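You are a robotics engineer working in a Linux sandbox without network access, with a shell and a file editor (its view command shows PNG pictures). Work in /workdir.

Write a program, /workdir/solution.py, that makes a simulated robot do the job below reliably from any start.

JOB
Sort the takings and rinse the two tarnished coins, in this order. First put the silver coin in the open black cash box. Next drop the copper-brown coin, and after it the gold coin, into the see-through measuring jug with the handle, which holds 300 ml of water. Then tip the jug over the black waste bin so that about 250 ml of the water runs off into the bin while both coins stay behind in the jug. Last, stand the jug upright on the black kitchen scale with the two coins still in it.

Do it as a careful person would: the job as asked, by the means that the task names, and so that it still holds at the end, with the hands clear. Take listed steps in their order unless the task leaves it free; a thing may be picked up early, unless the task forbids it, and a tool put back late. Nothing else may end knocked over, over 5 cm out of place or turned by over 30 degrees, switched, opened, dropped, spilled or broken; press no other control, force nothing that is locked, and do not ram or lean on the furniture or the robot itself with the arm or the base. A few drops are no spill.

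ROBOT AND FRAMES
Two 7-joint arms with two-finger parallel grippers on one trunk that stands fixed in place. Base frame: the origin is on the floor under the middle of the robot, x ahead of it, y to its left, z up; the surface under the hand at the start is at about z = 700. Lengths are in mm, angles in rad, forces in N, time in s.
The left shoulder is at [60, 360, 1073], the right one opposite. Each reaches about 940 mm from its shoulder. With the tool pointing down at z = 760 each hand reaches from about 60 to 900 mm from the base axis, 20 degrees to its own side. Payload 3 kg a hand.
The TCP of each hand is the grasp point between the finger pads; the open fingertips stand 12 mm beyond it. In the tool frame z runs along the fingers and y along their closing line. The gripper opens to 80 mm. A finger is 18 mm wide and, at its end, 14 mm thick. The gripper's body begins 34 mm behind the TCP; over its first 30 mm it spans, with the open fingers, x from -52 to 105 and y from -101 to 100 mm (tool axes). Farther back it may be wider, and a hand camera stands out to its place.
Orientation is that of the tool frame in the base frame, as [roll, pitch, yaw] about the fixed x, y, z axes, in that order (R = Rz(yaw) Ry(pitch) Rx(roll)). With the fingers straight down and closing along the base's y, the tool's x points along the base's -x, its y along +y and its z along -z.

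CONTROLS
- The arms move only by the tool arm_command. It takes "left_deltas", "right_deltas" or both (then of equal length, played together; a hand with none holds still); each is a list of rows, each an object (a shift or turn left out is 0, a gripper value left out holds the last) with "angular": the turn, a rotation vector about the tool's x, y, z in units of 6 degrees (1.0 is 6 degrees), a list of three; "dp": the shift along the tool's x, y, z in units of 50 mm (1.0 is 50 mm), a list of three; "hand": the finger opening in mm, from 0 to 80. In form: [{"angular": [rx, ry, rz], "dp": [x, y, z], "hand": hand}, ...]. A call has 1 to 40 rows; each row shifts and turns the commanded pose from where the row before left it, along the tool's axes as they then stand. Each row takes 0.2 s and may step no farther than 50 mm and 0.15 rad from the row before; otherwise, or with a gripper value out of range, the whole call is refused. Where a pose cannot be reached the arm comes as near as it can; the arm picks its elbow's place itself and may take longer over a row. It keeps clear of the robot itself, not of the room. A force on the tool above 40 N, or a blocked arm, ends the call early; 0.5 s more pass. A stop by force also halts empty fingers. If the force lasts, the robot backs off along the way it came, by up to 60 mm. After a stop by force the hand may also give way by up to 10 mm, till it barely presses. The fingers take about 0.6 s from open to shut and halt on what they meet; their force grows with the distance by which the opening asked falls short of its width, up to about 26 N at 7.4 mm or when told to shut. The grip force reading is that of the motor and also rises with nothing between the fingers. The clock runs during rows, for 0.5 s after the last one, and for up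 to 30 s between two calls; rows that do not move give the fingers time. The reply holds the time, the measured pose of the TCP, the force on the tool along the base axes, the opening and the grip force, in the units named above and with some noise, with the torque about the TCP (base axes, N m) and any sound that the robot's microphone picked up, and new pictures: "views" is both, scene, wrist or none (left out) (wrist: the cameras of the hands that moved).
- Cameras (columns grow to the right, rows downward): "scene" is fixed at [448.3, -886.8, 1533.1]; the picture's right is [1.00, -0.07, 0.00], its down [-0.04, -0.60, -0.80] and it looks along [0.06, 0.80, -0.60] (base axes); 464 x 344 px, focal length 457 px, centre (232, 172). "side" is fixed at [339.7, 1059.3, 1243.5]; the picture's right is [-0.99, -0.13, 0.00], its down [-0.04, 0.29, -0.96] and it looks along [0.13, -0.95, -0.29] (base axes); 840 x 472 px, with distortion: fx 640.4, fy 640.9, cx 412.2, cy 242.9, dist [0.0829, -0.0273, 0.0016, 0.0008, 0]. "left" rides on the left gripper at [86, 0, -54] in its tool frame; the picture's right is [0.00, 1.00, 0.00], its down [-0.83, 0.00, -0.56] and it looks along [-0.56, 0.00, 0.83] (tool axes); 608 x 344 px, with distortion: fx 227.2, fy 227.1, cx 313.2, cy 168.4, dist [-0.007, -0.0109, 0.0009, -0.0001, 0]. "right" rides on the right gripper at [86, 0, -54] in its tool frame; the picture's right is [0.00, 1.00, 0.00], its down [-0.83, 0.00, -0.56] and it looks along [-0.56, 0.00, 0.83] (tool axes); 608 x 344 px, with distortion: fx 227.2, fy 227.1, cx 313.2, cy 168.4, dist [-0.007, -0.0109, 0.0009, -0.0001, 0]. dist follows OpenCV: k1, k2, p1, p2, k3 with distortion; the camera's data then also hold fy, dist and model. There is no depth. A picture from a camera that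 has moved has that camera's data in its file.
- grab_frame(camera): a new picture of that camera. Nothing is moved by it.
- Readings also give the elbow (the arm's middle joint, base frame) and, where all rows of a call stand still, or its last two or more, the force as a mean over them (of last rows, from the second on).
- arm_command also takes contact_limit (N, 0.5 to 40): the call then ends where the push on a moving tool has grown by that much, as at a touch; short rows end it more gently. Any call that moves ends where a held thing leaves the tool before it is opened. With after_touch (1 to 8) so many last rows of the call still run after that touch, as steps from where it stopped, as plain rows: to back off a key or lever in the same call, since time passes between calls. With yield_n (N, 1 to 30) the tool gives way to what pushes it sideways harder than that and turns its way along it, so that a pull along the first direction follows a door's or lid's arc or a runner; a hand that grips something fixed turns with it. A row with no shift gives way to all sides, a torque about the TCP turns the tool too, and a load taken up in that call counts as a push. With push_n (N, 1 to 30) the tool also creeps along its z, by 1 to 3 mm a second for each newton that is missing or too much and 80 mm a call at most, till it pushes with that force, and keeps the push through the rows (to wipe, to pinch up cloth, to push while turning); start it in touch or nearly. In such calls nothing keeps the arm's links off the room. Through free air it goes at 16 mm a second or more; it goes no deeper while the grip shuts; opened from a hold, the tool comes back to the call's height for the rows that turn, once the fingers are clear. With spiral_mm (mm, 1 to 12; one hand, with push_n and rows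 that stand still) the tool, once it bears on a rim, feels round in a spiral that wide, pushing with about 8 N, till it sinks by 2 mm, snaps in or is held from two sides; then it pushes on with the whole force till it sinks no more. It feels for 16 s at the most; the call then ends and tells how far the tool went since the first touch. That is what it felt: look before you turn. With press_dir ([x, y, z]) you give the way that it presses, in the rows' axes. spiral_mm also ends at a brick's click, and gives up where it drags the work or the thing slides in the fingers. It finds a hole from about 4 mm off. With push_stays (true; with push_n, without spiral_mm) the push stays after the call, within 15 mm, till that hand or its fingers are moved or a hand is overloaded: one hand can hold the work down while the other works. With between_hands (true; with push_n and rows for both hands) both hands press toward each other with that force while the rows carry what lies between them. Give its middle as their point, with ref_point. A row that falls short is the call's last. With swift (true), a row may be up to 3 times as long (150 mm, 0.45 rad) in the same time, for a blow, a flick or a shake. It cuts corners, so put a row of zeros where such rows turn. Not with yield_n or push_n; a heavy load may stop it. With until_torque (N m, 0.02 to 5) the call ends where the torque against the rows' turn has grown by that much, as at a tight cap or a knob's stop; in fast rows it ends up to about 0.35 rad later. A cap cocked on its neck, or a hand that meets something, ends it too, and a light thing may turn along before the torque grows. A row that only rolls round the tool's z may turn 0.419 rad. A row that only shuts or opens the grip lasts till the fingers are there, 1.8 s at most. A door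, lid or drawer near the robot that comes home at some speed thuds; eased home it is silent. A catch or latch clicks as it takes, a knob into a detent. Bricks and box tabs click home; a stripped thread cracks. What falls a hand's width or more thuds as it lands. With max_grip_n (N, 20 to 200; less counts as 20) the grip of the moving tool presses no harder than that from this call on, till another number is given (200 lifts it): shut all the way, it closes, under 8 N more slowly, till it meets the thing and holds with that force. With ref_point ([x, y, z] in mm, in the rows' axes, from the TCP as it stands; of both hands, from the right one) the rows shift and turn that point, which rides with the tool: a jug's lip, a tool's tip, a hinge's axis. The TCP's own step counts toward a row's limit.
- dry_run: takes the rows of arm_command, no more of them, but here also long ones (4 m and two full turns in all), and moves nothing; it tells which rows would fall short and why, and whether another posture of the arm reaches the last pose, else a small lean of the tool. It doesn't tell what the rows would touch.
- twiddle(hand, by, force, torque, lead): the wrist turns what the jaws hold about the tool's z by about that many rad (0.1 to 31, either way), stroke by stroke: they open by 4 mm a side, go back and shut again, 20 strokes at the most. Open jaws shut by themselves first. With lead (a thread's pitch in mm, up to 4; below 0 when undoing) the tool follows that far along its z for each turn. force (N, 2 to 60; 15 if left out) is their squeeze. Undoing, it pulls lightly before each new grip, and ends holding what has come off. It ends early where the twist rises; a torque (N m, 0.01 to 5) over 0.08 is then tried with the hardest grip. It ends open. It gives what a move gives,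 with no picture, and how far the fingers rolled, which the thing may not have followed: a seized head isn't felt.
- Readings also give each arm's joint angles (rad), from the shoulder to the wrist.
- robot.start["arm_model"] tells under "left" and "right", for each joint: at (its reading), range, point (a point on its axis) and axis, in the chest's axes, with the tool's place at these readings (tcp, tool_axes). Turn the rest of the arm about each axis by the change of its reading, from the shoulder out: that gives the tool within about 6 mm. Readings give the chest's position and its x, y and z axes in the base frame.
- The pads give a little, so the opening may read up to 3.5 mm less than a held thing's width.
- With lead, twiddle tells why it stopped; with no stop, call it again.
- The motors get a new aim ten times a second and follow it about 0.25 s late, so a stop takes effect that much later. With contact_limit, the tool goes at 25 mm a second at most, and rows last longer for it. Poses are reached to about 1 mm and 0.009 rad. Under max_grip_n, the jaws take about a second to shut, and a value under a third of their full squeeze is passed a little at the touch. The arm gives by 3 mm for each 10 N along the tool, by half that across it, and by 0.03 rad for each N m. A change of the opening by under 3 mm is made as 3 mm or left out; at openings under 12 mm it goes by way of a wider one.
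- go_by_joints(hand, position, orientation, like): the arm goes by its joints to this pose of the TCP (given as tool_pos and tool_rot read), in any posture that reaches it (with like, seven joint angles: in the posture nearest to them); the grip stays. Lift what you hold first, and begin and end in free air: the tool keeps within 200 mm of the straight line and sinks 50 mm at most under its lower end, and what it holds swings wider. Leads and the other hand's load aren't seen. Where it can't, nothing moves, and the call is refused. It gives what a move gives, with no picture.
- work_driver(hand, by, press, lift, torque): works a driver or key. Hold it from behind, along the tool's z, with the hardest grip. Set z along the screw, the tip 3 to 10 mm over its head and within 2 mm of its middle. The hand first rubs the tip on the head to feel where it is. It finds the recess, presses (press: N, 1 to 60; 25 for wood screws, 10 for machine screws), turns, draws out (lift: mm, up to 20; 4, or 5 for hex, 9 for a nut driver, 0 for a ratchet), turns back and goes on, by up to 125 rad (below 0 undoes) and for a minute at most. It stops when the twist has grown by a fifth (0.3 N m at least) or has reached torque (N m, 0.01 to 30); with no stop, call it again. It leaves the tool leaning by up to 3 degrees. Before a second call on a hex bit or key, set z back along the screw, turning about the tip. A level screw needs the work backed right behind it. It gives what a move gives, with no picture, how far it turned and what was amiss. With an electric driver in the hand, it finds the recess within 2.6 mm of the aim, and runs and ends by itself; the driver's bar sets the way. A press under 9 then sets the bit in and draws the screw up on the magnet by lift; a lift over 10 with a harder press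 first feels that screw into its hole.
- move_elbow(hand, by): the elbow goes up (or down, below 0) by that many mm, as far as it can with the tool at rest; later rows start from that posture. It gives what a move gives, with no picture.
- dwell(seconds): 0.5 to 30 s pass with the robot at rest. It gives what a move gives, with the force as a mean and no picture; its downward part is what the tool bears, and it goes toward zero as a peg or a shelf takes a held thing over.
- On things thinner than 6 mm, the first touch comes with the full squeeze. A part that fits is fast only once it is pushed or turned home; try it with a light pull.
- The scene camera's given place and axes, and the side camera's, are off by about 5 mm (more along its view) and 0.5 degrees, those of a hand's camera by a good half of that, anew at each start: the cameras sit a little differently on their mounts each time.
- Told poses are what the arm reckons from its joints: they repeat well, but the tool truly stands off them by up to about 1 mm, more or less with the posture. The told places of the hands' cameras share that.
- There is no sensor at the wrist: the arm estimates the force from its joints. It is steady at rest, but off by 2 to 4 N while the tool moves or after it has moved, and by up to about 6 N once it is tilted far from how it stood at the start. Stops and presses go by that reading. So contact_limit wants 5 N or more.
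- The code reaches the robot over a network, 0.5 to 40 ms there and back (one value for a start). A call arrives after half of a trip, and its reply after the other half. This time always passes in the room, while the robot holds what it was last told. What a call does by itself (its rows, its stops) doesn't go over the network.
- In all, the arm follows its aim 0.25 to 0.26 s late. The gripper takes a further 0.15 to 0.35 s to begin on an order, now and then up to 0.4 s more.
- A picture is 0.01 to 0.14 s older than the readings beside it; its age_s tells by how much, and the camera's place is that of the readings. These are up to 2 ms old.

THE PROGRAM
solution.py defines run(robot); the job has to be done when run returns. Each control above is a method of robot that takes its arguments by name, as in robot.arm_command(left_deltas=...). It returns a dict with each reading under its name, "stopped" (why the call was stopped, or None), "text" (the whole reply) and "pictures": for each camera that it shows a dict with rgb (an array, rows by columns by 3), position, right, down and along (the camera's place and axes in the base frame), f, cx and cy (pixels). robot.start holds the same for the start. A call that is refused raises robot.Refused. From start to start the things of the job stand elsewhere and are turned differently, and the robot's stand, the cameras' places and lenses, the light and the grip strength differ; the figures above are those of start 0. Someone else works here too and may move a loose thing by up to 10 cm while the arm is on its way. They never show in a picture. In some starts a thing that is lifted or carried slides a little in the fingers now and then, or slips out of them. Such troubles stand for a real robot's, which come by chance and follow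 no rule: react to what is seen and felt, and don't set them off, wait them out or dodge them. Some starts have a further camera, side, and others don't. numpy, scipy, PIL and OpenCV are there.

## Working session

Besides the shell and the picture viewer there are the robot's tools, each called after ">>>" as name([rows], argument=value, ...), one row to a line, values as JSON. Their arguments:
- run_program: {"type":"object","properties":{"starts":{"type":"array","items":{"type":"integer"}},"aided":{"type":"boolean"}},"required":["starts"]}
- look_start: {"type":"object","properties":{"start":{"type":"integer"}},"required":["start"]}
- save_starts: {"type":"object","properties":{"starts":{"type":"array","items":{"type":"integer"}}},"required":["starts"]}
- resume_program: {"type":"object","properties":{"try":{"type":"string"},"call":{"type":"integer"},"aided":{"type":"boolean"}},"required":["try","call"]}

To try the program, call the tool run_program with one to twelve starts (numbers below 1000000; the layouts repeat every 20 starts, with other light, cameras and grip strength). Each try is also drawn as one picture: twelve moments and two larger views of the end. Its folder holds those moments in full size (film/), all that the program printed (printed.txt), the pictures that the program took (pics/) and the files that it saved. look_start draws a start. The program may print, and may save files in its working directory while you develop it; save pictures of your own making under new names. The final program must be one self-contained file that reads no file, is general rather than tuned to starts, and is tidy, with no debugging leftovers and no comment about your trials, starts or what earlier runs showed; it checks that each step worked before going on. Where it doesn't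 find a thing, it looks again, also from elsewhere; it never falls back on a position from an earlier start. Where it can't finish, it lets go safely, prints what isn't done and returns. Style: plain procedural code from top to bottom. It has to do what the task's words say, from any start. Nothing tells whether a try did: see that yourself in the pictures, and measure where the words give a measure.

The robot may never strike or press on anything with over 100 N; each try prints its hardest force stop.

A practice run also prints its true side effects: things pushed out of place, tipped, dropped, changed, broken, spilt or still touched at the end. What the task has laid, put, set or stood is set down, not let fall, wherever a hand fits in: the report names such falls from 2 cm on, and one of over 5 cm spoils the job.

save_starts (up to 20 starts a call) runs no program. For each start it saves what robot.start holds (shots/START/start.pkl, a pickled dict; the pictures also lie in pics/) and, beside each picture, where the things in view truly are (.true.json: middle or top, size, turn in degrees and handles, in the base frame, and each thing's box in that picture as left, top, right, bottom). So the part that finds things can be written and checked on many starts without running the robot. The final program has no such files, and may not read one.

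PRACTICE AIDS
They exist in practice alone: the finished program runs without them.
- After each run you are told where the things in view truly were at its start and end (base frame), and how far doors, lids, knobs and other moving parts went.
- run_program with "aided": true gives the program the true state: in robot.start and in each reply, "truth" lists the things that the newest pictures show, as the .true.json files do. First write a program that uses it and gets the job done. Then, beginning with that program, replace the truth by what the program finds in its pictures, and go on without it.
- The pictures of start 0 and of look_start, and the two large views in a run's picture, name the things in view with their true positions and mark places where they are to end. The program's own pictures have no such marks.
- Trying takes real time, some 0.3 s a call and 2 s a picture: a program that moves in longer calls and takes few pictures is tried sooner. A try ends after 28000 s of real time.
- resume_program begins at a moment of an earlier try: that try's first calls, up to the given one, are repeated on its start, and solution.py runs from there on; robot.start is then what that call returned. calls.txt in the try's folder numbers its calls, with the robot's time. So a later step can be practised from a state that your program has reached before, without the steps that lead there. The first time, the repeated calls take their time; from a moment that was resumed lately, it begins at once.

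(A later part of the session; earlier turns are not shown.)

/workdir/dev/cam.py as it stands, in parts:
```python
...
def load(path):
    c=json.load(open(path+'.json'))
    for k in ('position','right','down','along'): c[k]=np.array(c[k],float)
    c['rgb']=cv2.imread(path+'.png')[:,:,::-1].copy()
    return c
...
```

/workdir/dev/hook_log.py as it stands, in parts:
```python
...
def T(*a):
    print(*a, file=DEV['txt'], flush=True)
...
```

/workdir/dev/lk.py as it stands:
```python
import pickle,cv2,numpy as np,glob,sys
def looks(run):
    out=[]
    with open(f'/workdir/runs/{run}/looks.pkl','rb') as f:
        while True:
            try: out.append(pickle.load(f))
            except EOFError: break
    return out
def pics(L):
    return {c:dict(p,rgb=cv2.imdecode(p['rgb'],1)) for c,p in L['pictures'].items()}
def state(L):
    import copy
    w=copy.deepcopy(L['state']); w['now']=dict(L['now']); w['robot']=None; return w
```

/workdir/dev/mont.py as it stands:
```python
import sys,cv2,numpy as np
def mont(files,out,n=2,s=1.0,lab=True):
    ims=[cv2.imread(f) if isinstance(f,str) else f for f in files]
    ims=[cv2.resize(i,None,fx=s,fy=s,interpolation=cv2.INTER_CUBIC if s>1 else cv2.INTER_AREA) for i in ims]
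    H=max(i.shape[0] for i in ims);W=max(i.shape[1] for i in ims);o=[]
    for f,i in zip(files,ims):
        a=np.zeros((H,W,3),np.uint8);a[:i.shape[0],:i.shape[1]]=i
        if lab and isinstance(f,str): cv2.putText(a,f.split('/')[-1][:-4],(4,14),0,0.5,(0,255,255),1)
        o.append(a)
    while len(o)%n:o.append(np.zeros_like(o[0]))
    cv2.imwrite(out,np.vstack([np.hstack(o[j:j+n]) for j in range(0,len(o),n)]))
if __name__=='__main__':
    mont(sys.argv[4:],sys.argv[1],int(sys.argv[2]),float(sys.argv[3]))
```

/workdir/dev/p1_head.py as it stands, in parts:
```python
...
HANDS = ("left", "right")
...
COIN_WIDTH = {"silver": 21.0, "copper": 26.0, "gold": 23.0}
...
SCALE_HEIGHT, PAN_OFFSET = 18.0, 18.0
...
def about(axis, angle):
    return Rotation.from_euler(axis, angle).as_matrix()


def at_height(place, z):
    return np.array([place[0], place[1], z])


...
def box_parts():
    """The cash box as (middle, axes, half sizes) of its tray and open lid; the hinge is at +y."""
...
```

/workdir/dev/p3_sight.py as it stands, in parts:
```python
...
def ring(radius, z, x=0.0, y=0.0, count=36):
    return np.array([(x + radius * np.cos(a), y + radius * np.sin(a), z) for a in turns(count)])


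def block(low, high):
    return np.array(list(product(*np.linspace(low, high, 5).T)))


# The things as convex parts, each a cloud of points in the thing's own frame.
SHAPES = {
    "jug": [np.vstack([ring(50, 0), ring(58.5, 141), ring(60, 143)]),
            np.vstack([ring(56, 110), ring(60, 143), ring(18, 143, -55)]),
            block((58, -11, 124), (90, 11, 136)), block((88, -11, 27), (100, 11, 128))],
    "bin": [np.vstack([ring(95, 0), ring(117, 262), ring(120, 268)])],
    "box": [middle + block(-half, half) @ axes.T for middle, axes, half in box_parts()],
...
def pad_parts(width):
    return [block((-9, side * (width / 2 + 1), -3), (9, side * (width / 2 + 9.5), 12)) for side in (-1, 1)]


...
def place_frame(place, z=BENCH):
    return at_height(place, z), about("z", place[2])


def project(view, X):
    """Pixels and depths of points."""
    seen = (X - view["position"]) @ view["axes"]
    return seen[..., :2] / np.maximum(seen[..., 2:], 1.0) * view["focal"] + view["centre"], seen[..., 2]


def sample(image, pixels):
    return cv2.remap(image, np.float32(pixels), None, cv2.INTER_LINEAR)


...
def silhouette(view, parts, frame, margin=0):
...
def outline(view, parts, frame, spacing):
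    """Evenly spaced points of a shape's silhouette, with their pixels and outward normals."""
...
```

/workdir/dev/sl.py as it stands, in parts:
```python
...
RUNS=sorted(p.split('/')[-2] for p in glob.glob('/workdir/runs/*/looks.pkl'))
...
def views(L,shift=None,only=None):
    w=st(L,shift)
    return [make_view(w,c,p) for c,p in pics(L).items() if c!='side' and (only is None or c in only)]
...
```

View /workdir/v/a.png

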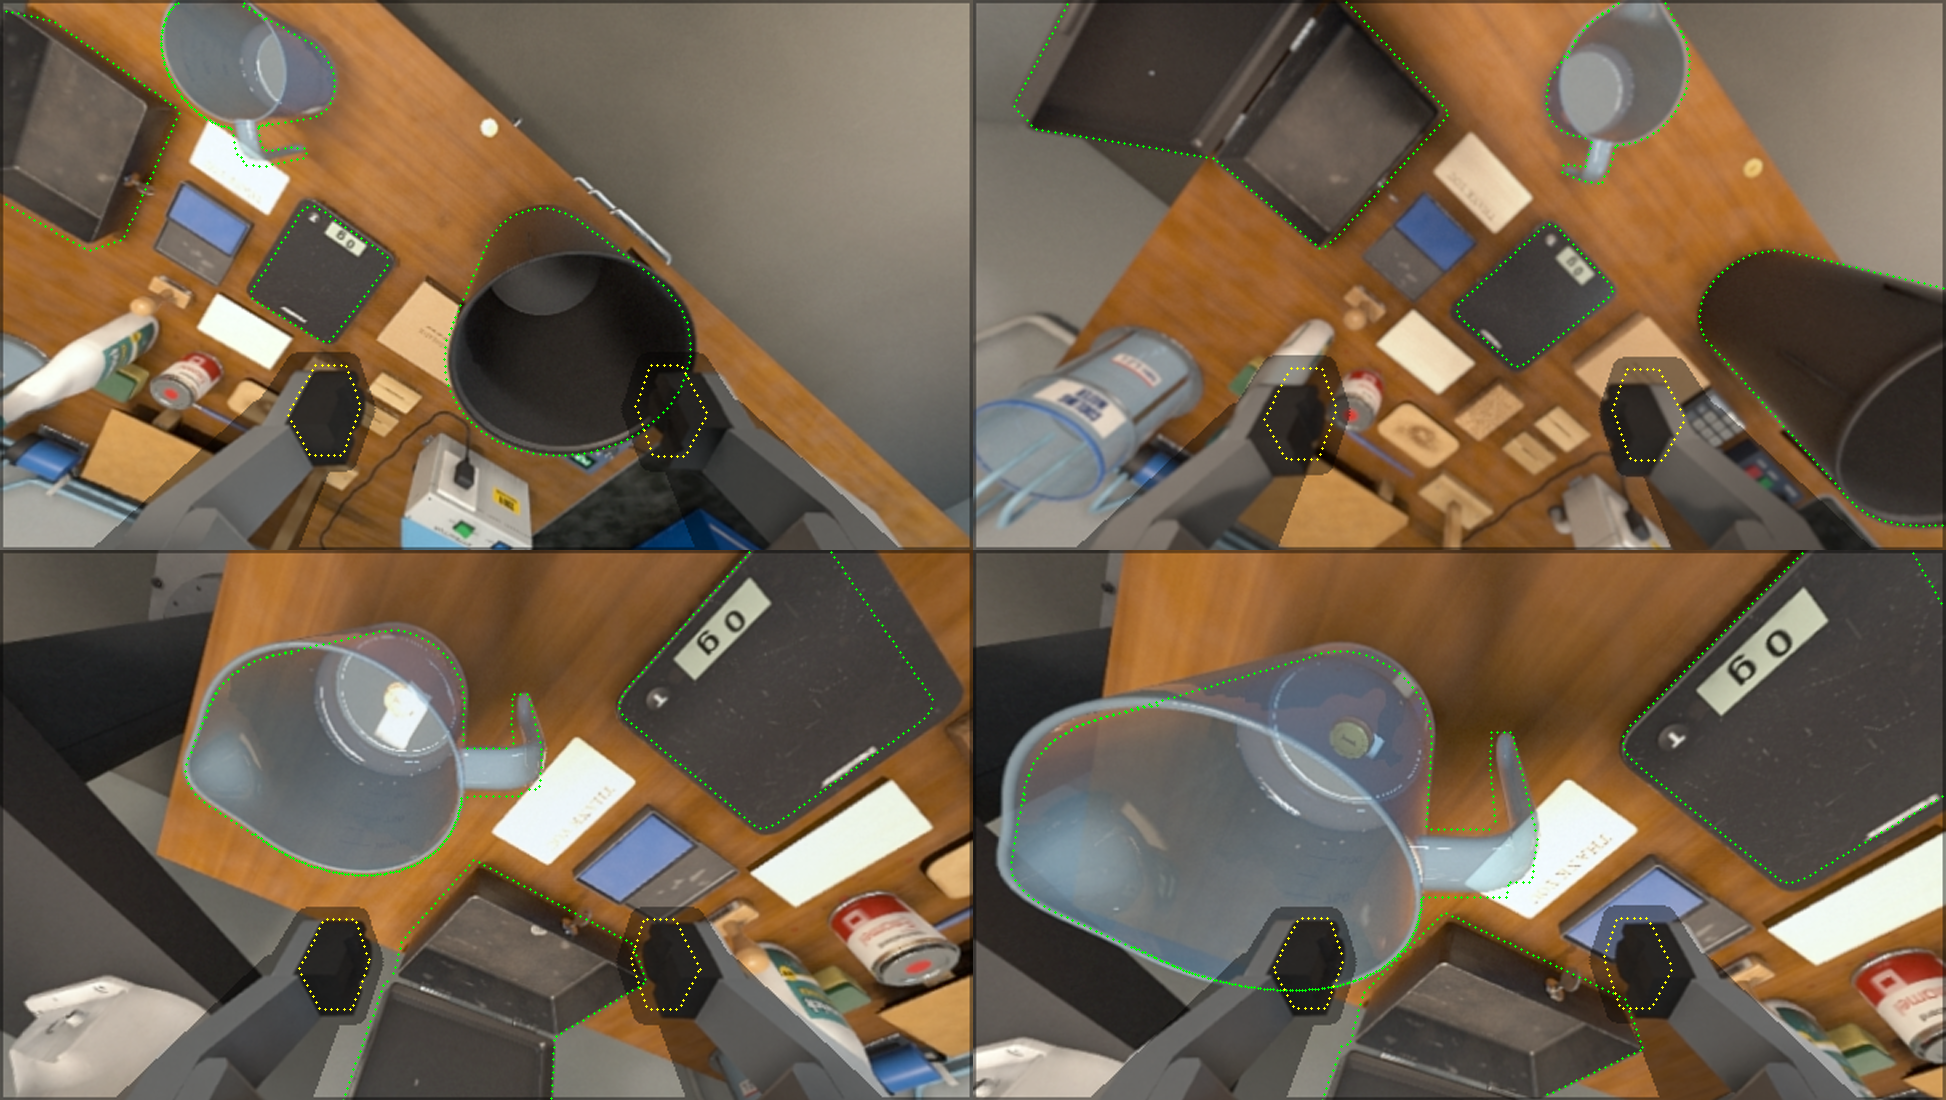

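```bash
cd /workdir/dev; cat >> p3_sight.py <<'E'

def find_edges(view, measure, parts, frame, reach):
    """Near the silhouette, the edges where the measure falls outward: their strengths, offsets, doubts (px)
    and points, and how each offset changes with a shift of its point."""
    points, pixels, normals = outline(view, parts, frame, 4.0)
    depths = project(view, points)[1]
    angle, shift = (0.006, 1.0) if view["camera"] in HANDS else (0.01, 6.0)
    doubts = view["focal"][0] * (angle + shift / depths)
    steps = np.outer(2 * doubts + view["focal"][0] * reach / depths, np.linspace(-1, 1, 41))
    gaps = np.maximum(steps[:, 21:22], 1.2)
    inner, outer = (sample(view[measure], pixels[:, None] + (steps + side * gaps)[..., None] * normals[:, None])
                    for side in (-1, 1))
    fall = np.maximum(inner - outer, 0)
    peaks = fall * (fall >= ndimage.maximum_filter1d(fall, 5))
    strengths = peaks ** 2 / (peaks ** 2 + 0.15 ** 2) * np.exp(-2 * np.linspace(-1, 1, 41) ** 2)
    strengths *= sample(view["free"], pixels[:, None] + (steps + gaps)[..., None] * normals[:, None])
    best = np.arange(len(points)), strengths.argmax(1)
    slopes = np.c_[normals * view["focal"], -np.sum(normals * (pixels - view["centre"]), 1)] / depths[:, None]
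    return strengths[best], steps[best], doubts, points, slopes @ view["axes"].T


def fit_shape(views, measure, parts, frame, spreads, reaches, pivot=(0, 0, 0)):
    """Shift and turn a shape, by about `spreads` along and round its own axes, onto the edges in the views.

    Gives its frame, the share of its outline that lies on an edge, and that outline's length (px).
    """
    total, share, length = np.zeros(6), 0.0, 0
    for reach in reaches:
        found = [find_edges(view, measure, parts, frame, reach) for view in views
                 if len(outline(view, parts, frame, 4.0)[0])]
        if not found:
            return frame, 0.0, 0
        strengths, offsets, doubts, points, slopes = map(np.concatenate, zip(*found))
        middle = frame[0] + frame[1] @ pivot
        J = np.c_[slopes @ frame[1], np.cross(points - middle, slopes) @ frame[1]] * spreads
        weighted = J.T * strengths / (10 * doubts ** 2)
        step = np.linalg.solve(weighted @ J + np.eye(6), weighted @ offsets - total)
        total += step
        axes = frame[1] @ Rotation.from_rotvec((step * spreads)[3:]).as_matrix()
        frame = middle + frame[1] @ (step * spreads)[:3] - axes @ pivot, axes
        share, length = strengths.mean(), 4 * len(points)
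    return frame, share, length

E
cat > f1.py <<'E'
from sl import *
np.set_printoptions(precision=1,suppress=True,linewidth=200)
R={h:[] for h in HANDS}
for run in RUNS:
    Ls=looks(run); o=run
    for h in HANDS:
        fs=[]
        for L in Ls:
            if h in L['pictures'] and (L['tag'] in('survey',) or L['name'] in COIN_WIDTH and L['tag']=='check'):
                v=views(L,only=[h])[0]; v['free']=np.ones_like(v['free'])
                fr,sh,n=fit_shape([v],'darkness',pad_parts(v['opening']),v['tool'],[4,4,4,0,0,0],[6,4,3,2,1,0,0])
                fs.append(np.r_[(v['tool'][0]-fr[0])@v['tool'][1],sh*100,v['opening']])
        fs=np.array(fs); R[h].append(np.median(fs,0))
        if run in RUNS[:3]: print(run,h,*fs,sep='\n   ')
        o+=f' {h} {np.median(fs,0)[:4]} sd {fs.std(0)[:3]}'
    print(o)
for h in HANDS: print(h,np.mean(R[h],0),np.std(R[h],0))
E
python3 f1.py
```

```text
008_start0
   left
   [-1.4  0.3  4.6 79.6 80. ]
   [-1.2  1.   4.9 90.  80. ]
   [-0.1  0.5  4.3 87.4 42. ]
   [-0.1  0.6  4.1 92.4 42. ]
008_start0
   right
   [ 4.   1.6 -3.1 76.4 80. ]
   [ 3.7  1.1 -3.5 88.8 80. ]
   [ 3.   1.5 -3.  75.5 42. ]
   [ 3.2  1.  -3.2 86.6 42. ]
   [ 3.5  0.9 -3.1 83.2 41.8]
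   [ 3.2  0.9 -3.1 86.7 41.8]
008_start0 left [-0.6  0.6  4.4 88.7] sd [0.6 0.2 0.3] right [ 3.4  1.1 -3.1 84.9] sd [0.3 0.3 0.1]
009_start1
   left
   [ 0.3 -0.2  1.  74.1 80.1]
   [ 0.1 -0.3  0.9 75.4 80.1]
   [ 1.9  0.3  0.7 78.  42. ]
   [ 2.  -0.   0.7 91.3 42. ]
   [ 1.  -0.4  0.8 82.9 42.3]
   [ 1.6  0.2  0.6 91.9 42.3]
009_start1
   right
   [-1.4 -0.1  0.2 90.8 80.1]
   [-1.3 -0.1  0.1 89.8 80.1]
   [-0.7 -0.  -0.1 87.3 42. ]
   [-0.7 -0.1  0.  91.5 42. ]
009_start1 left [ 1.3 -0.1  0.7 80.4] sd [0.7 0.3 0.1] right [-1.  -0.1  0.  90.3] sd [0.3 0.  0.1]
009_start10
   left
   [ 1.6  2.4  1.1 75.7 80.1]
   [ 2.3  2.7  1.2 90.7 80.1]
   [ 2.7  2.6  1.1 84.8 42. ]
   [ 2.3  2.6  0.8 93.1 42. ]
009_start10
   right
   [-2.7 -1.9  7.1 78.5 80.1]
   [-2.7 -1.6  6.9 84.3 80.1]
   [-1.4 -1.8  6.2 78.4 42. ]
   [-1.2 -1.6  6.4 87.7 42. ]
   [-1.2 -1.8  6.2 83.9 42. ]
   [-1.6 -1.7  5.9 88.8 42. ]
009_start10 left [ 2.3  2.6  1.1 87.8] sd [0.4 0.1 0.1] right [-1.5 -1.7  6.3 84.1] sd [0.7 0.1 0.4]
009_start13 left [ 3.3 -2.1  3.7 81.6] sd [0.1 0.  0. ] right [-0.4 -1.9  3.3 85.8] sd [0.6 0.2 0.2]
009_start2 left [-1.5 -0.   4.9 50.1] sd [2.9 2.6 1.3] right [-0.9 -1.7  4.8 61.6] sd [0.7 0.2 1.3]
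009_start3 left [-0.  -2.5  2.4 78.1] sd [0.6 0.2 0.4] right [ 3.7 -2.  -2.8 84.5] sd [0.2 0.1 0.3]
009_start4 left [ 3.3  0.5  4.9 75.2] sd [0.4 0.2 0.2] right [ 0.7 -1.4 -0.  86.8] sd [0.3 0.1 0.2]
010_start22 left [ 0.5  4.1  4.8 77.6] sd [0.7 0.2 0.3] right [ 2.2  0.3 -1.3 84.1] sd [0.1 0.1 0.1]
010_start25 left [ 1.8  2.8 -0.6 76.2] sd [0.4 1.  0.2] right [ 4.4  1.9 -0.2 87.9] sd [0.2 0.3 0.2]
010_start26 left [ 0.2  0.7  0.1 89.1] sd [0.5 0.1 0.3] right [ 2.5  1.6  4.1 87.8] sd [0.4 0.1 0.2]
010_start27 left [-1.  -2.4  3.1 81.1] sd [0.7 0.2 0.3] right [ 2.7  3.   2.5 86.9] sd [0.1 0.2 0.2]
010_start29 left [ 3.2  1.5 -0.8 79.8] sd [0.3 0.1 0.1] right [-0.7 -0.5  3.9 88.5] sd [0.4 0.2 0.3]
010_start31 left [ 3.3  2.8 -1.  69.5] sd [0.1 0.1 0. ] right [ 0.8 -1.9  6.8 72.1] sd [0.3 0.1 1.4]
010_start32 left [ 1.3  0.7 -1.7 78.8] sd [0.4 0.2 0.1] right [ 2.  -0.9 -0.7 86.4] sd [0.2 0.2 0.2]
010_start36 left [-0.2  0.9  4.4 82.7] sd [0.5 0.2 0.2] right [ 1.8  1.6 -0.5 90.5] sd [0.2 0.2 0.4]
left [ 1.1  0.7  2.  78.5 58.6] [ 1.6  1.9  2.3  9.1 13.5]
right [ 1.3 -0.2  1.5 84.1 49.6] [1.8 1.6 3.1 7.3 9.3]
```

```bash
cd /workdir/dev; cat >> p3_sight.py <<'E'

def level_grid(middle, half, step, z):
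    xs, ys = (c + np.arange(-round(half / step), round(half / step) + 1) * step for c in middle[:2])
    return np.stack([*np.meshgrid(xs, ys, indexing="ij"), np.full((len(xs), len(ys)), z)], -1)


def find_discs(view, middle, half, z):
    """Round marks of a coin's size on a level: their places, widths, roundness, colours and ground colours."""
    blur = np.linalg.norm(view["position"] - at_height(middle, z)) / view["focal"][0]
    step = np.clip(0.7 * blur, 0.5, 1.5)
    grid = level_grid(middle, half, step, z)
    pixels = project(view, grid)[0]
    image = cv2.GaussianBlur(np.log(sample(view["rgb"], pixels) + 12), None, 1.0)
    seen = cv2.erode(sample(view["free"], pixels), np.ones((7, 7)))
    along_x, along_y = np.gradient(image, axis=(0, 1))
    slope = along_x + 1j * along_y
    grain = seen * np.sum(slope ** 2, 2) / (np.sum(np.abs(slope) ** 2, 2) + 0.03 ** 2)
    radial = level_grid((0, 0), 22, step, 0) @ [1, 1j, 0]
    widths, roundness = np.arange(18.0, 30.0), []
    for width in widths:
        band = np.exp(-((np.abs(radial) - width / 2) / step) ** 2)
        kernel = band * np.exp(2j * np.angle(radial)) / band.sum()
        roundness.append(sum(cv2.filter2D(np.float32(part(grain)), -1, part(kernel)) for part in (np.real, np.imag)))
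    roundness = np.array(roundness)
    best = roundness.max(0)
    discs = []
    for i, j in np.argwhere((best > 0.3) & (best == ndimage.maximum_filter(best, int(16 / step)))):
        around = sample(image, (np.array([j, i]) + ring(1, 0)[:, :2] * np.array([3, 5, 7, 18, 21])[:, None, None] / step))
        weights = np.maximum(roundness[:, i, j] - 0.8 * best[i, j], 0)
        discs.append({"place": at_height(grid[i, j], 0), "width": weights @ widths / weights.sum(), "roundness": best[i, j],
                      "colour": np.median(around[:3], (0, 1)), "ground": np.median(around[3:], (0, 1)),
                      "blur": np.linalg.norm(view["position"] - grid[i, j]) / view["focal"][0]})
    return discs

E
cat >> sl.py <<'E'
np.set_printoptions(precision=2,suppress=True,linewidth=200)
def calib(Ls):
    out={}
    for h in HANDS:
        vs=[views(L,{k:np.zeros(3) for k in HANDS},only=[h])[0] for L in Ls if h in L['pictures'] and L['tag'] in('start','survey')]
        fs=[]
        for v in vs:
            v['free']=np.ones_like(v['free'])
            fr,sh,n=fit_shape([v],'darkness',pad_parts(v['opening']),v['tool'],[4,4,4,0,0,0],[6,4,3,2,1,0,0])
            fs.append((v['tool'][0]-fr[0])@v['tool'][1])
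        out[h]=np.median(fs,0)
    return out
E
cat > f2.py <<'E'
from sl import *
rows=[]; t0=time.time()
for run in RUNS:
    Ls=looks(run); sh=calib(Ls); T0=Ls[5]['truth']
    for i,L in enumerate(Ls):
        if L['tag'] in('start','survey'):
            for v in views(L,sh):
                D=find_discs(v,(600,0),500,702)
                for d in D:
                    n=min(COIN_WIDTH,key=lambda n:np.linalg.norm(T0[n]-d['place'])); e=d['place']-T0[n]
                    rows.append(dict(d,run=run,i=i,cam=v['camera'],tag=L['tag'],name=n if np.linalg.norm(e)<18 else None,e=e))
        elif L['tag']=='check' and L['name'] in COIN_WIDTH:
            v=views(L,sh)[0]; n=L['name']; t=L['truth'][n]
            D=find_discs(v,t,60,702); d=min(D,key=lambda d:np.linalg.norm(d['place']-t)) if D else None
            if d is None or np.linalg.norm(d['place']-t)>12: print('MISS',run,i,n); continue
            rows.append(dict(d,run=run,i=i,cam=v['camera'],tag='check',name=n,e=(d['place']-t)@v['tool'][1],lean=v['tool'][1][2,0],sh=sh[v['camera']]))
pickle.dump(rows,open('../v/discs.pkl','wb')); print(time.time()-t0)
for lo,hi in((0,0.7),(0.7,1.3)):
    r=[x for x in rows if x['tag']=='check' and lo<x['blur']<hi]; e=np.array([x['e'] for x in r])
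    print(len(r),'err',e.mean(0),e.std(0),np.abs(e).max(0),'round',np.percentile([x['roundness'] for x in r],[0,5,50]))
    for n in COIN_WIDTH: print(n,np.percentile([x['width'] for x in r if x['name']==n],[0,10,50,90,100]))
for tag in('start','survey'):
  for cam in('scene','left','right'):
    r=[x for x in rows if x['tag']==tag and x['cam']==cam]
    if not r: continue
    print(tag,cam,[(n,len([x for x in r if x['name']==n]),np.percentile([x['roundness'] for x in r if x['name']==n] or [0],[0,50,100])) for n in (*COIN_WIDTH,None)],np.percentile([np.linalg.norm(x['e']) for x in r if x['name']],[50,90,100]))
E
python3 f2.py
```

```text
MISS 009_start13 15 silver
MISS 009_start13 16 silver
MISS 009_start13 18 silver
MISS 009_start13 19 silver
MISS 009_start13 21 silver
MISS 009_start13 22 silver
MISS 009_start13 24 silver
MISS 009_start13 25 silver
MISS 009_start13 27 silver
MISS 009_start13 28 silver
MISS 009_start13 30 silver
MISS 009_start13 31 silver
57.479472398757935
48 err [ 0.96  0.1  -0.09] [2.83 0.65 0.41] [6.14 2.56 1.94] round [0.87 0.9  0.94]
silver [21.72 22.04 22.46 23.33 23.48]
copper [24.5  24.81 25.35 26.1  26.43]
gold [22.16 22.66 23.3  23.92 24.02]
48 err [ 1.05 -0.07 -0.07] [1.54 0.73 0.21] [3.93 2.72 0.94] round [0.84 0.89 0.95]
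silver [22.02 22.22 22.66 22.84 23.17]
copper [24.11 24.51 25.47 26.74 27.13]
gold [23.11 23.24 24.04 24.23 24.36]
start scene [('silver', 15, array([0.31, 0.94, 0.97])), ('copper', 15, array([0.33, 0.77, 0.9 ])), ('gold', 14, array([0.3 , 0.92, 0.95])), (None, 4983, array([0.3 , 0.35, 0.98]))] [ 8.56 16.14 17.69]
start left [('silver', 8, array([0.34, 0.98, 0.99])), ('copper', 6, array([0.45, 0.88, 0.97])), ('gold', 14, array([0.93, 0.97, 0.98])), (None, 3610, array([0.3 , 0.36, 0.93]))] [2.39 4.92 6.58]
start right [('silver', 7, array([0.73, 0.94, 0.98])), ('copper', 3, array([0.96, 0.97, 0.99])), ('gold', 13, array([0.88, 0.92, 0.95])), (None, 2951, array([0.3 , 0.36, 0.97]))] [2.24 5.8  6.96]
survey left [('silver', 25, array([0.31, 0.97, 0.99])), ('copper', 19, array([0.36, 0.98, 0.98])), ('gold', 28, array([0.92, 0.96, 0.98])), (None, 6566, array([0.3 , 0.35, 0.95]))] [2.98 5.02 8.02]
survey right [('silver', 25, array([0.31, 0.97, 0.99])), ('copper', 22, array([0.31, 0.94, 0.98])), ('gold', 29, array([0.36, 0.93, 0.97])), (None, 6069, array([0.3 , 0.36, 0.97]))] [3.16 5.76 7.5 ]
```

```bash
cd /workdir/dev; python3 - <<'E'
from sl import *
rows=pickle.load(open('../v/discs.pkl','rb'))
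r=[x for x in rows if x['tag']=='check']
last=None
for x in sorted(r,key=lambda x:(x['run'],x['cam'],x['i'])):
    k=(x['run'],x['cam'])
    if k!=last: print('\n',k,x['sh'].round(1),end=' '); last=k
    print(f"[{x['name'][0]} b{x['blur']:.1f} l{x['lean']:.1f} {x['e'][0]:.1f},{x['e'][1]:.1f}]",end='')
E
```

```text
 ('008_start0', 'left') [-1.2  0.7  4.6] [c b0.9 l-0.0 1.3,0.0][c b0.5 l-0.0 2.0,-0.0]
 ('008_start0', 'right') [ 3.8  1.1 -3.4] [s b1.0 l0.1 2.2,-1.7][s b0.6 l0.1 2.8,-0.3][g b0.9 l-0.0 1.8,-1.6][g b0.6 l-0.0 2.3,-0.9]
 ('009_start1', 'left') [ 0.3 -0.2  1. ] [c b0.9 l0.0 -0.6,-1.3][c b0.5 l-0.0 1.0,-0.5][g b0.9 l0.0 0.7,-0.7][g b0.6 l-0.0 0.5,-0.5]
 ('009_start1', 'right') [-1.3 -0.1  0.1] [s b0.9 l-0.1 1.4,-0.5][s b0.5 l-0.1 2.5,0.3]
 ('009_start10', 'left') [2.2 2.4 1.2] [c b0.9 l-0.0 1.3,-0.0][c b0.6 l0.0 2.0,-0.5]
 ('009_start10', 'right') [-2.7 -1.8  6.9] [s b0.9 l0.0 1.9,-0.3][s b0.5 l-0.0 2.5,-0.3][g b0.9 l0.0 2.0,-0.1][g b0.5 l0.0 2.5,0.2]
 ('009_start13', 'right') [-2.  -2.1  3.8] [s b0.9 l0.0 0.5,-0.8][s b0.5 l0.0 2.1,-0.0][s b0.9 l0.0 2.3,-0.5][s b0.5 l0.0 2.1,-0.7]
 ('009_start2', 'right') [-1.7 -1.7  4.6] [s b0.9 l-0.4 0.6,-0.2][s b0.5 l-0.4 -2.2,0.6][s b0.9 l0.0 -2.6,0.3][s b0.6 l0.0 -6.1,0.2][s b0.9 l0.0 -2.5,-0.3][s b0.6 l0.0 -5.1,0.3][s b0.9 l-0.0 -1.9,-0.3][s b0.6 l-0.0 -5.6,0.3][s b0.9 l-0.0 -1.9,-0.3][s b0.6 l0.0 -6.1,0.7][s b0.9 l0.0 -1.9,-0.3][s b0.5 l-0.0 -5.6,0.8][s b0.9 l-0.0 -1.9,-0.3][s b0.5 l0.0 -4.5,-0.6][s b0.9 l0.0 -1.9,-0.2][s b0.6 l0.0 -5.1,0.3]
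 ('009_start3', 'left') [-0.4 -2.4  2.7] [g b0.9 l-0.0 2.0,0.6][g b0.5 l-0.0 1.0,0.5]
 ('009_start3', 'right') [ 3.9 -2.  -3.4] [s b1.0 l-0.0 0.6,0.8][s b0.6 l0.0 2.0,0.3][c b1.0 l-0.0 0.7,1.3][c b0.6 l0.0 1.0,1.5]
 ('009_start4', 'left') [2.9 0.4 5. ] [g b0.9 l-0.0 1.3,-1.3][g b0.5 l0.0 2.0,-0.5]
 ('009_start4', 'right') [ 0.3 -1.4  0.1] [s b0.9 l-0.0 0.5,0.5][s b0.6 l0.0 1.1,0.4][c b0.9 l0.0 1.8,0.5][c b0.5 l-0.0 2.3,1.0]
 ('010_start22', 'left') [0.  4.1 5.3] [g b0.9 l-0.0 1.3,-0.6][g b0.5 l0.0 2.0,-0.5]
 ('010_start22', 'right') [ 2.2  0.2 -1.3] [s b0.9 l-0.4 1.9,0.1][s b0.5 l-0.4 2.5,0.3][c b0.9 l-0.1 2.0,-0.7][c b0.5 l-0.1 3.0,-1.0]
 ('010_start25', 'left') [ 1.3  3.  -0.7] [c b0.9 l-0.0 0.7,2.7][c b0.6 l0.0 1.4,2.6][g b0.9 l-0.0 2.0,-0.7][g b0.6 l0.0 2.5,-0.0]
 ('010_start25', 'right') [ 4.4  1.7 -0.4] [s b0.9 l0.0 2.7,0.0][s b0.6 l-0.0 2.5,0.0]
 ('010_start26', 'left') [-0.1  0.6  0.3] [c b0.9 l-0.0 3.9,0.6][c b0.5 l0.0 2.5,0.5]
 ('010_start26', 'right') [2.  1.6 4.4] [s b0.9 l-0.0 2.0,-0.1][s b0.5 l-0.0 2.2,0.2][g b0.9 l-0.0 1.9,0.5][g b0.5 l0.0 1.5,0.4][g b0.9 l-0.0 2.0,-0.1][g b0.5 l0.0 1.9,0.5]
 ('010_start27', 'left') [-1.9 -2.5  3.5] [c b0.9 l-0.0 2.0,0.4][c b0.5 l0.0 2.5,-0.3][g b0.9 l-0.0 3.2,0.6][g b0.5 l0.0 3.0,0.5]
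 ('010_start27', 'right') [2.6 3.2 2.4] [s b0.9 l0.0 1.5,0.1][s b0.6 l-0.0 1.8,-0.1]
 ('010_start29', 'left') [ 2.9  1.5 -0.7] [c b0.9 l0.0 0.0,0.0][c b0.6 l0.0 1.0,-0.0][g b0.9 l-0.0 0.7,0.7][g b0.6 l0.0 2.0,0.5]
 ('010_start29', 'right') [-1.2 -0.6  4. ] [s b0.9 l-0.1 3.2,-0.4][s b0.5 l-0.1 4.0,0.0]
 ('010_start31', 'right') [ 0.8 -1.9  8. ] [s b0.9 l-0.4 2.4,-0.0][s b0.5 l-0.4 4.8,0.1]
 ('010_start32', 'left') [ 1.   0.5 -1.6] [g b0.9 l-0.0 2.7,0.7][g b0.6 l0.0 2.5,0.5]
 ('010_start32', 'right') [ 1.9 -1.  -0.6] [s b0.9 l-0.4 1.9,0.1][s b0.5 l-0.4 3.8,-0.1][c b0.9 l0.0 1.3,-0.0][c b0.6 l0.0 2.5,0.5]
 ('010_start36', 'left') [-1.2  0.9  4.6] [c b0.9 l0.0 1.3,0.0][c b0.5 l0.0 1.5,-0.5][g b0.9 l-0.0 1.3,-0.6][g b0.5 l0.0 1.5,-1.5]
 ('010_start36', 'right') [ 1.7  1.2 -0.5] [s b0.9 l-0.0 1.3,0.0][s b0.6 l0.0 2.0,-0.5]
```

```bash
cd /workdir/dev; cat > f3.py <<'E'
from sl import *
Ls=looks('009_start2'); print([ (i,L['raw']['silver']['centre'],L['raw']['silver']['tilt']) for i,L in enumerate(Ls) if L['name']=='silver'][-3:])
Ls=looks('009_start13'); print([ (i,L['raw']['silver']['centre'],L['raw']['silver']['tilt']) for i,L in enumerate(Ls) if L['name']=='silver'][-3:])
VS=[]
for run in RUNS[::2]:
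    for L in looks(run):
        if L['tag']=='survey' or (L['tag']=='check' and L['name'] in('gold','copper')):
            v=views(L,only=[L['hand']])[0]; v['free']=np.ones_like(v['free']); VS.append(v)
def ev(xh,yi,yo,zl,zh):
    def pp(width): return [block((-xh, side * (width / 2 + yi), zl), (xh, side * (width / 2 + yo), zh)) for side in (-1, 1)]
    o=[]
    for v in VS:
        fr,sh,n=fit_shape([v],'darkness',pp(v['opening']),v['tool'],[4,4,4,0,0,0],[6,3,1,0,0])
        s,off,*_=find_edges(v,'darkness',pp(v['opening']),fr,0)
        o.append(np.r_[(v['tool'][0]-fr[0])@v['tool'][1],sh*100,np.sqrt(s@off**2/s.sum()),v['opening']])
    o=np.array(o); a=o[:,-1]>60
    print((xh,yi,yo,zl,zh),o[a].mean(0),o[~a].mean(0))
for p in[(9,1,9.5,-3,12),(9,1,9.5,-5,12),(9,1,9.5,-7,12),(9,0,9.5,-5,12),(9,0,9,-5,12),(9,0.5,9,-3,11),(9,0.5,9,-5,11),(9,0.5,9,-4,10)]: ev(*p)
E
python3 f3.py
```

```text
[(27, [585.0, -247.0, 705.0], 0), (29, [585.0, -247.0, 705.0], 0), (30, [585.0, -247.0, 705.0], 0)]
[(28, [454.0, -218.0, 791.0], 0), (30, [454.0, -218.0, 791.0], 0), (31, [454.0, -218.0, 791.0], 0)]
(9, 1, 9.5, -3, 12) [ 0.89  0.62  2.06 73.53  1.66 80.05] [ 0.88  0.2   2.1  83.99  1.34 42.02]
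(9, 1, 9.5, -5, 12) [ 0.72  0.51  1.23 75.87  1.63 80.05] [ 1.    0.21  0.7  79.47  1.64 42.02]
(9, 1, 9.5, -7, 12) [ 0.44  0.53 -0.24 69.95  1.71 80.05] [ 0.57  0.21 -0.7  71.49  1.71 42.02]
(9, 0, 9.5, -5, 12) [ 0.52  0.48  1.28 70.5   1.98 80.05] [ 0.46  0.25  1.07 74.14  2.01 42.02]
(9, 0, 9, -5, 12) [ 0.01  0.49  1.52 71.4   1.84 80.05] [-0.25  0.25  1.45 75.35  1.91 42.02]
(9, 0.5, 9, -3, 11) [ 0.29  0.58  2.3  73.01  1.71 80.05] [-0.29  0.2   2.53 84.31  1.35 42.02]
(9, 0.5, 9, -5, 11) [ 0.3   0.43  1.46 78.26  1.49 80.05] [-0.01  0.22  1.19 82.24  1.52 42.02]
(9, 0.5, 9, -4, 10) [-0.02  0.53  2.01 77.29  1.58 80.05] [-0.38  0.21  1.72 85.21  1.29 42.02]
```

```bash
cd /workdir/dev; sed -i 's/block((-9, side \* (width \/ 2 + 1), -3), (9, side \* (width \/ 2 + 9.5), 12))/block((-9, side * (width \/ 2 + 0.5), -5), (9, side * (width \/ 2 + 9), 10))/' p3_sight.py; grep -n "def pad_parts" -A2 p3_sight.py
cat > f4.py <<'E'
from sl import *
E=[]; SH={}
for run in RUNS:
    Ls=looks(run); sh=SH[run]=calib(Ls)
    for i,L in enumerate(Ls):
        if L['tag']=='check' and L['name'] in COIN_WIDTH and L['raw'][L['name']]['centre'][2]<702:
            v=views(L,sh)[0]; n=L['name']; t=L['truth'][n]
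            D=find_discs(v,t,30,702); d=min(D,key=lambda d:np.linalg.norm(d['place']-t))
            E.append(np.r_[(d['place']-t)@v['tool'][1][:,:2],d['blur']])
pickle.dump(SH,open('../v/shift.pkl','wb'))
E=np.array(E)
for m in(E[:,2]<0.7,E[:,2]>0.7): print(E[m].mean(0),E[m].std(0))
print(np.mean([s[h] for s in SH.values() for h in HANDS],0))
# residuals of outline points in the thing's frame
from collections import defaultdict
RES=defaultdict(list)
for run in RUNS:
    Ls=looks(run)
    for i,L in enumerate(Ls):
        if L['tag'] in('survey','check','arrived') and not L['state']['held'] and L['state']['jug_base']==700:
            v=views(L,SH[run],only=[L['hand']])[0]
            for n in SHAPES:
                t=(L['truth'] if L['tag']!='survey' else Ls[5]['truth'])[n]; fr=place_frame(t)
                if not len(outline(v,SHAPES[n],fr,4)[0]): continue
                s,off,db,P,sl=find_edges(v,'blueness' if n=='jug' else 'darkness',SHAPES[n],fr,8)
                mm=off/np.linalg.norm(sl,axis=1); d=np.linalg.norm(P-v['position'],axis=1)
                RES[n].append(np.c_[(P-fr[0])@fr[1],(sl/np.linalg.norm(sl,axis=1)[:,None])@fr[1],mm,s,d])
pickle.dump({n:np.vstack(r) for n,r in RES.items()},open('../v/res.pkl','wb'))
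E
python3 f4.py; python3 - <<'E'
import pickle,numpy as np
R=pickle.load(open('/workdir/v/res.pkl','rb'))
def rep(n,lab,f,dmax=450):
    r=R[n]; x,y,z,nx,ny,nz,mm,s,d=r.T; m=f(x,y,z,nx,ny,nz)&(s>0.3)&(d<dmax)
    print(n,lab,m.sum(),np.percentile(mm[m],[25,50,75]).round(1) if m.any() else '')
rep('scale','+x',lambda x,y,z,nx,ny,nz:(x>74)&(abs(y+18)<80)); rep('scale','-x',lambda x,y,z,nx,ny,nz:(x<-74)&(abs(y+18)<80))
rep('scale','+y',lambda x,y,z,nx,ny,nz:(y>80)&(abs(x)<55)); rep('scale','-y',lambda x,y,z,nx,ny,nz:(y<-116)&(abs(x)<55))
for zz,l in((lambda z:z<5,'low'),(lambda z:(z>50)&(z<54),'top')):
  rep('box','+x'+l,lambda x,y,z,nx,ny,nz:(x>124)&(abs(y)<70)&zz(z)); rep('box','-x'+l,lambda x,y,z,nx,ny,nz:(x<-124)&(abs(y)<70)&zz(z)); rep('box','-y'+l,lambda x,y,z,nx,ny,nz:(y<-83)&(abs(x)<110)&zz(z))
rep('box','lid top',lambda x,y,z,nx,ny,nz:(z>205)&(abs(x)<110),700); rep('box','lid side',lambda x,y,z,nx,ny,nz:(z>70)&(z<200)&(abs(x)>124),700)
rep('bin','foot',lambda x,y,z,nx,ny,nz:z<2,700);rep('bin','side',lambda x,y,z,nx,ny,nz:(z>20)&(z<240),700);rep('bin','top',lambda x,y,z,nx,ny,nz:z>260,700)
rad=lambda x,y:np.hypot(x,y)
rep('jug','foot',lambda x,y,z,nx,ny,nz:(z<2)&(rad(x,y)<62),350)
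for a,b in((5,40),(40,90),(90,135)): rep('jug',f'side{a}',lambda x,y,z,nx,ny,nz:(z>a)&(z<b)&(rad(x,y)<62)&(x>-30)&(x<50),350)
for a in range(0,180,15): rep('jug',f'rim{a}',lambda x,y,z,nx,ny,nz:(z>140)&(abs(np.degrees(np.arctan2(abs(y),x))-a-7.5)<7.5),250)
rep('jug','bar side',lambda x,y,z,nx,ny,nz:(z>120)&(x>62)&(x<86),250)
rep('jug','vert out',lambda x,y,z,nx,ny,nz:(z>35)&(z<115)&(x>99),300);rep('jug','vert in',lambda x,y,z,nx,ny,nz:(z>35)&(z<115)&(x>87)&(x<89),300);rep('jug','vert tip',lambda x,y,z,nx,ny,nz:(z<28)&(x>87),300)
E
```

```text
22:def pad_parts(width):
23-    return [block((-9, side * (width / 2 + 0.5), -5), (9, side * (width / 2 + 9), 10)) for side in (-1, 1)]
24-
[-0.02  0.07  0.55] [0.7  0.66 0.02]
[ 0.24 -0.05  0.93] [0.84 0.75 0.02]
[0.01 0.31 0.73]
scale +x 1332 [4.5 6.3 7.6]
scale -x 441 [5.9 6.8 7.1]
scale +y 149 [3.3 4.2 5.6]
scale -y 1842 [2.8 4.9 6. ]
box +xlow 1706 [-5.1 -4.4 -3.1]
box -xlow 1549 [-5.1 -4.2 -3.2]
box -ylow 2829 [-4.7 -2.5 -0.5]
box +xtop 2278 [-1.7 -1.2 -0.9]
box -xtop 1656 [-1.6 -1.1 -0.6]
box -ytop 1976 [-1.4 -0.9 -0.4]
box lid top 903 [-1.   0.   1.5]
box lid side 4070 [-3.5 -2.3 -0.8]
bin foot 5096 [-0.7  0.5  1.3]
bin side 3923 [-1.7  0.   1.4]
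bin top 1255 [-1.4 -0.6  0.6]
jug foot 4891 [-0.6  0.   1.2]
jug side5 874 [-1.   0.   1.1]
jug side40 858 [-1.3  0.   0.9]
jug side90 1063 [-1.5  0.   0.5]
jug rim0 507 [-0.5  1.1  1.8]
jug rim15 971 [0.  1.1 1.9]
jug rim30 1083 [0.6 1.2 1.9]
jug rim45 1205 [0.6 1.1 1.8]
jug rim60 1158 [0.6 1.2 1.8]
jug rim75 1227 [0.5 1.1 1.8]
jug rim90 1383 [0.5 1.1 1.8]
jug rim105 1448 [0.5 1.2 2. ]
jug rim120 1606 [1.  1.6 2.3]
jug rim135 1567 [1.1 1.8 2.4]
jug rim150 1021 [0.5 1.1 1.9]
jug rim165 1440 [0.  0.5 1.5]
jug bar side 1385 [-1.8  0.   1.3]
jug vert out 1625 [-2.6 -1.7 -0.5]
jug vert in 1026 [-2.3 -2.  -1.3]
jug vert tip 594 [-5.6 -3.4 -1.3]
```

```bash
cd /workdir/dev; python3 - <<'E'
s=open('p3_sight.py').read()
a=s.index('# The things as convex parts'); b=s.index('def pad_parts')
s=s[:a]+'''def handle_part(*path):
    """A piece of the jug's handle through points (x, z)."""
    return np.vstack([ring(1, 0, count=12) @ about("y", lean).T * [5, 10.5, 5] + [x, 0, z]
                      for x, z in path for lean in (0, np.pi / 2)])


# The things as convex parts, each a cloud of points in the thing's own frame.
SHAPES = {
    "jug": [np.vstack([ring(50, 0), ring(59, 144)]),
            np.vstack([ring(55, 110), ring(61, 143), ring(22, 143, -51.5)]),
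            handle_part((60, 130), (82, 130)), handle_part((82, 130), (91, 126), (94.5, 117)),
            handle_part((94.5, 117), (94.5, 34))],
    "bin": [np.vstack([ring(95, 0), ring(117, 262), ring(120, 268)])],
    "box": [middle + block(2 - half, half - 2) @ axes.T for middle, axes, half in box_parts()],
    "scale": [np.vstack([ring(14, z, x, y - PAN_OFFSET, 12) for x in (-67, 67) for y in (-93, 93) for z in (4, 17)])],
}


'''+s[b:]
open('p3_sight.py','w').write(s)
E
cat > f5.py <<'E'
from sl import *
import matplotlib
E
python3 -c "import matplotlib" ; cat > f5.py <<'E'
from sl import *
SH=pickle.load(open('../v/shift.pkl','rb'))
from collections import defaultdict
S=defaultdict(list); W=[]
for run in RUNS:
    Ls=looks(run); T=Ls[5]['truth']
    for L in Ls[:6]:
        for v in views(L,SH[run]):
            r,g,b=np.log(cv2.GaussianBlur(v['rgb'],None,0.7)+12).transpose(2,0,1)
            wood=(r-b>0.7)&(r-g>0.3)&(g-b>0.15)
            ref=np.array([np.median(c[wood]) for c in(r,g,b)]); W.append(np.r_[ref[0],ref[0]-ref[1],ref[0]-ref[2],wood.mean()])
            for n in SHAPES:
                m=(cv2.erode(silhouette(v,SHAPES[n],place_frame(T[n])),np.ones((5,5)))&v['free'])>0
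                if m.sum()>50: S[n].append(np.r_[np.percentile((r-ref[0])[m],[10,50,90]),np.percentile((b-r)[m],[10,50,90])])
print('wood',np.percentile(W,[0,5,50,95,100],axis=0))
for n in S: print(n,'\n',np.percentile(S[n],[2,10,50,90,98],axis=0))
rows=pickle.load(open('../v/discs.pkl','rb'))
for n in COIN_WIDTH:
  for lab,f in(('far',lambda x:x['tag']!='check'),('near',lambda x:x['tag']=='check')):
    r=[x for x in rows if x['name']==n and x['roundness']>0.75 and f(x) and x['run'] not in('009_start2','009_start13')]
    c=np.array([x['colour'] for x in r]); g=np.array([x['ground'] for x in r]); ok=c[:,0]<5.5
    F=np.c_[c[:,1]-c[:,0],c[:,2]-c[:,1],c[:,0]-g[:,0],g[:,1]-g[:,0],g[:,2]-g[:,1],[x['width'] for x in r]]
    print(n,lab,len(r),ok.sum(),'\n',np.percentile(F[ok],[0,10,50,90,100],axis=0))
    if (~ok).any(): print('  sat',np.percentile(F[~ok][:,:2],[0,50,100],axis=0).T.tolist())
E
python3 f5.py
```

```text
wood [[4.64 0.42 1.05 0.11]
 [4.84 0.44 1.11 0.15]
 [4.99 0.49 1.19 0.23]
 [5.17 0.54 1.27 0.34]
 [5.32 0.56 1.32 0.4 ]]
jug 
 [[-0.73 -0.53 -0.3  -0.39 -0.11 -0.02]
 [-0.67 -0.47 -0.25 -0.27 -0.06  0.03]
 [-0.51 -0.39 -0.04 -0.15  0.04  0.19]
 [-0.41 -0.24  0.07 -0.01  0.22  0.4 ]
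 [-0.35 -0.16  0.17  0.08  0.29  0.45]]
bin 
 [[-1.87 -1.37 -1.08 -0.72 -0.53 -0.4 ]
 [-1.78 -1.32 -1.05 -0.61 -0.42 -0.26]
 [-1.35 -1.14 -0.91 -0.5  -0.25 -0.16]
 [-1.21 -1.07 -0.7  -0.33 -0.15 -0.07]
 [-1.13 -1.02 -0.03 -0.2  -0.11  0.03]]
box 
 [[-1.42 -1.02 -0.59 -0.69 -0.4  -0.31]
 [-1.32 -0.95 -0.48 -0.6  -0.35 -0.26]
 [-1.12 -0.7  -0.33 -0.34 -0.25 -0.19]
 [-0.98 -0.47 -0.04 -0.26 -0.18 -0.12]
 [-0.82 -0.24  0.36 -0.2  -0.15 -0.08]]
scale 
 [[-1.6  -1.28 -1.02 -0.32 -0.26 -0.23]
 [-0.99 -0.91 -0.64 -0.26 -0.22 -0.18]
 [-0.86 -0.81 -0.4  -0.2  -0.14 -0.1 ]
 [-0.75 -0.68 -0.04 -0.12 -0.09  0.  ]
 [-0.71 -0.31  0.52 -0.1  -0.04  0.06]]
silver far 58 19 
 [[-0.14 -0.14  0.07 -0.52 -0.77 21.14]
 [-0.13 -0.13  0.13 -0.52 -0.73 21.64]
 [-0.1  -0.11  0.2  -0.49 -0.63 23.47]
 [-0.07 -0.09  0.28 -0.46 -0.55 23.8 ]
 [ 0.15  0.11  0.32 -0.03 -0.04 24.24]]
  sat [[-0.13578557968139648, -0.025397300720214844, 0.021230697631835938], [-0.1522808074951172, -0.03199005126953125, 0.005759716033935547]]
silver near 26 26 
 [[-0.11 -0.13 -0.26 -0.53 -0.84 21.72]
 [-0.09 -0.1  -0.09 -0.52 -0.8  22.02]
 [-0.04 -0.07  0.15 -0.46 -0.71 22.28]
 [ 0.   -0.05  0.31 -0.42 -0.62 22.76]
 [ 0.08  0.03  1.06 -0.4  -0.51 23.17]]
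copper far 39 16 
 [[-0.56 -0.56  0.07 -0.52 -0.7  26.21]
 [-0.53 -0.54  0.1  -0.5  -0.69 26.59]
 [-0.47 -0.5   0.18 -0.47 -0.63 27.48]
 [-0.43 -0.46  0.35 -0.44 -0.59 28.01]
 [-0.4  -0.42  0.42 -0.44 -0.58 28.29]]
  sat [[-0.5450639724731445, -0.0656881332397461, 0.02894115447998047], [-0.5840926170349121, -0.16855859756469727, 0.013743400573730469]]
copper near 24 24 
 [[-0.55 -0.52  0.07 -0.51 -0.69 24.11]
 [-0.52 -0.49  0.09 -0.48 -0.67 24.55]
 [-0.46 -0.43  0.23 -0.44 -0.63 25.35]
 [-0.41 -0.38  0.5  -0.41 -0.56 26.53]
 [-0.26 -0.19  0.85 -0.38 -0.5  27.13]]
gold far 81 61 
 [[-0.34 -0.75  0.13 -0.57 -0.85 23.03]
 [-0.3  -0.73  0.15 -0.54 -0.81 24.37]
 [-0.27 -0.7   0.18 -0.5  -0.76 24.84]
 [-0.22 -0.64  0.34 -0.47 -0.69 25.42]
 [-0.19 -0.49  0.53 -0.44 -0.57 25.75]]
  sat [[-0.2594761848449707, -0.037859439849853516, 0.015835285186767578], [-0.688178539276123, -0.2558012008666992, -0.005649089813232422]]
gold near 26 26 
 [[-0.36 -0.79  0.06 -0.57 -0.81 22.16]
 [-0.32 -0.74  0.09 -0.53 -0.8  22.81]
 [-0.26 -0.7   0.22 -0.48 -0.73 23.8 ]
 [-0.22 -0.6   0.41 -0.45 -0.69 24.19]
 [-0.16 -0.53  0.47 -0.41 -0.62 24.36]]Traceback (most recent call last):
  File "<string>", line 1, in <module>
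    import matplotlib
ModuleNotFoundError: No module named 'matplotlib'
```

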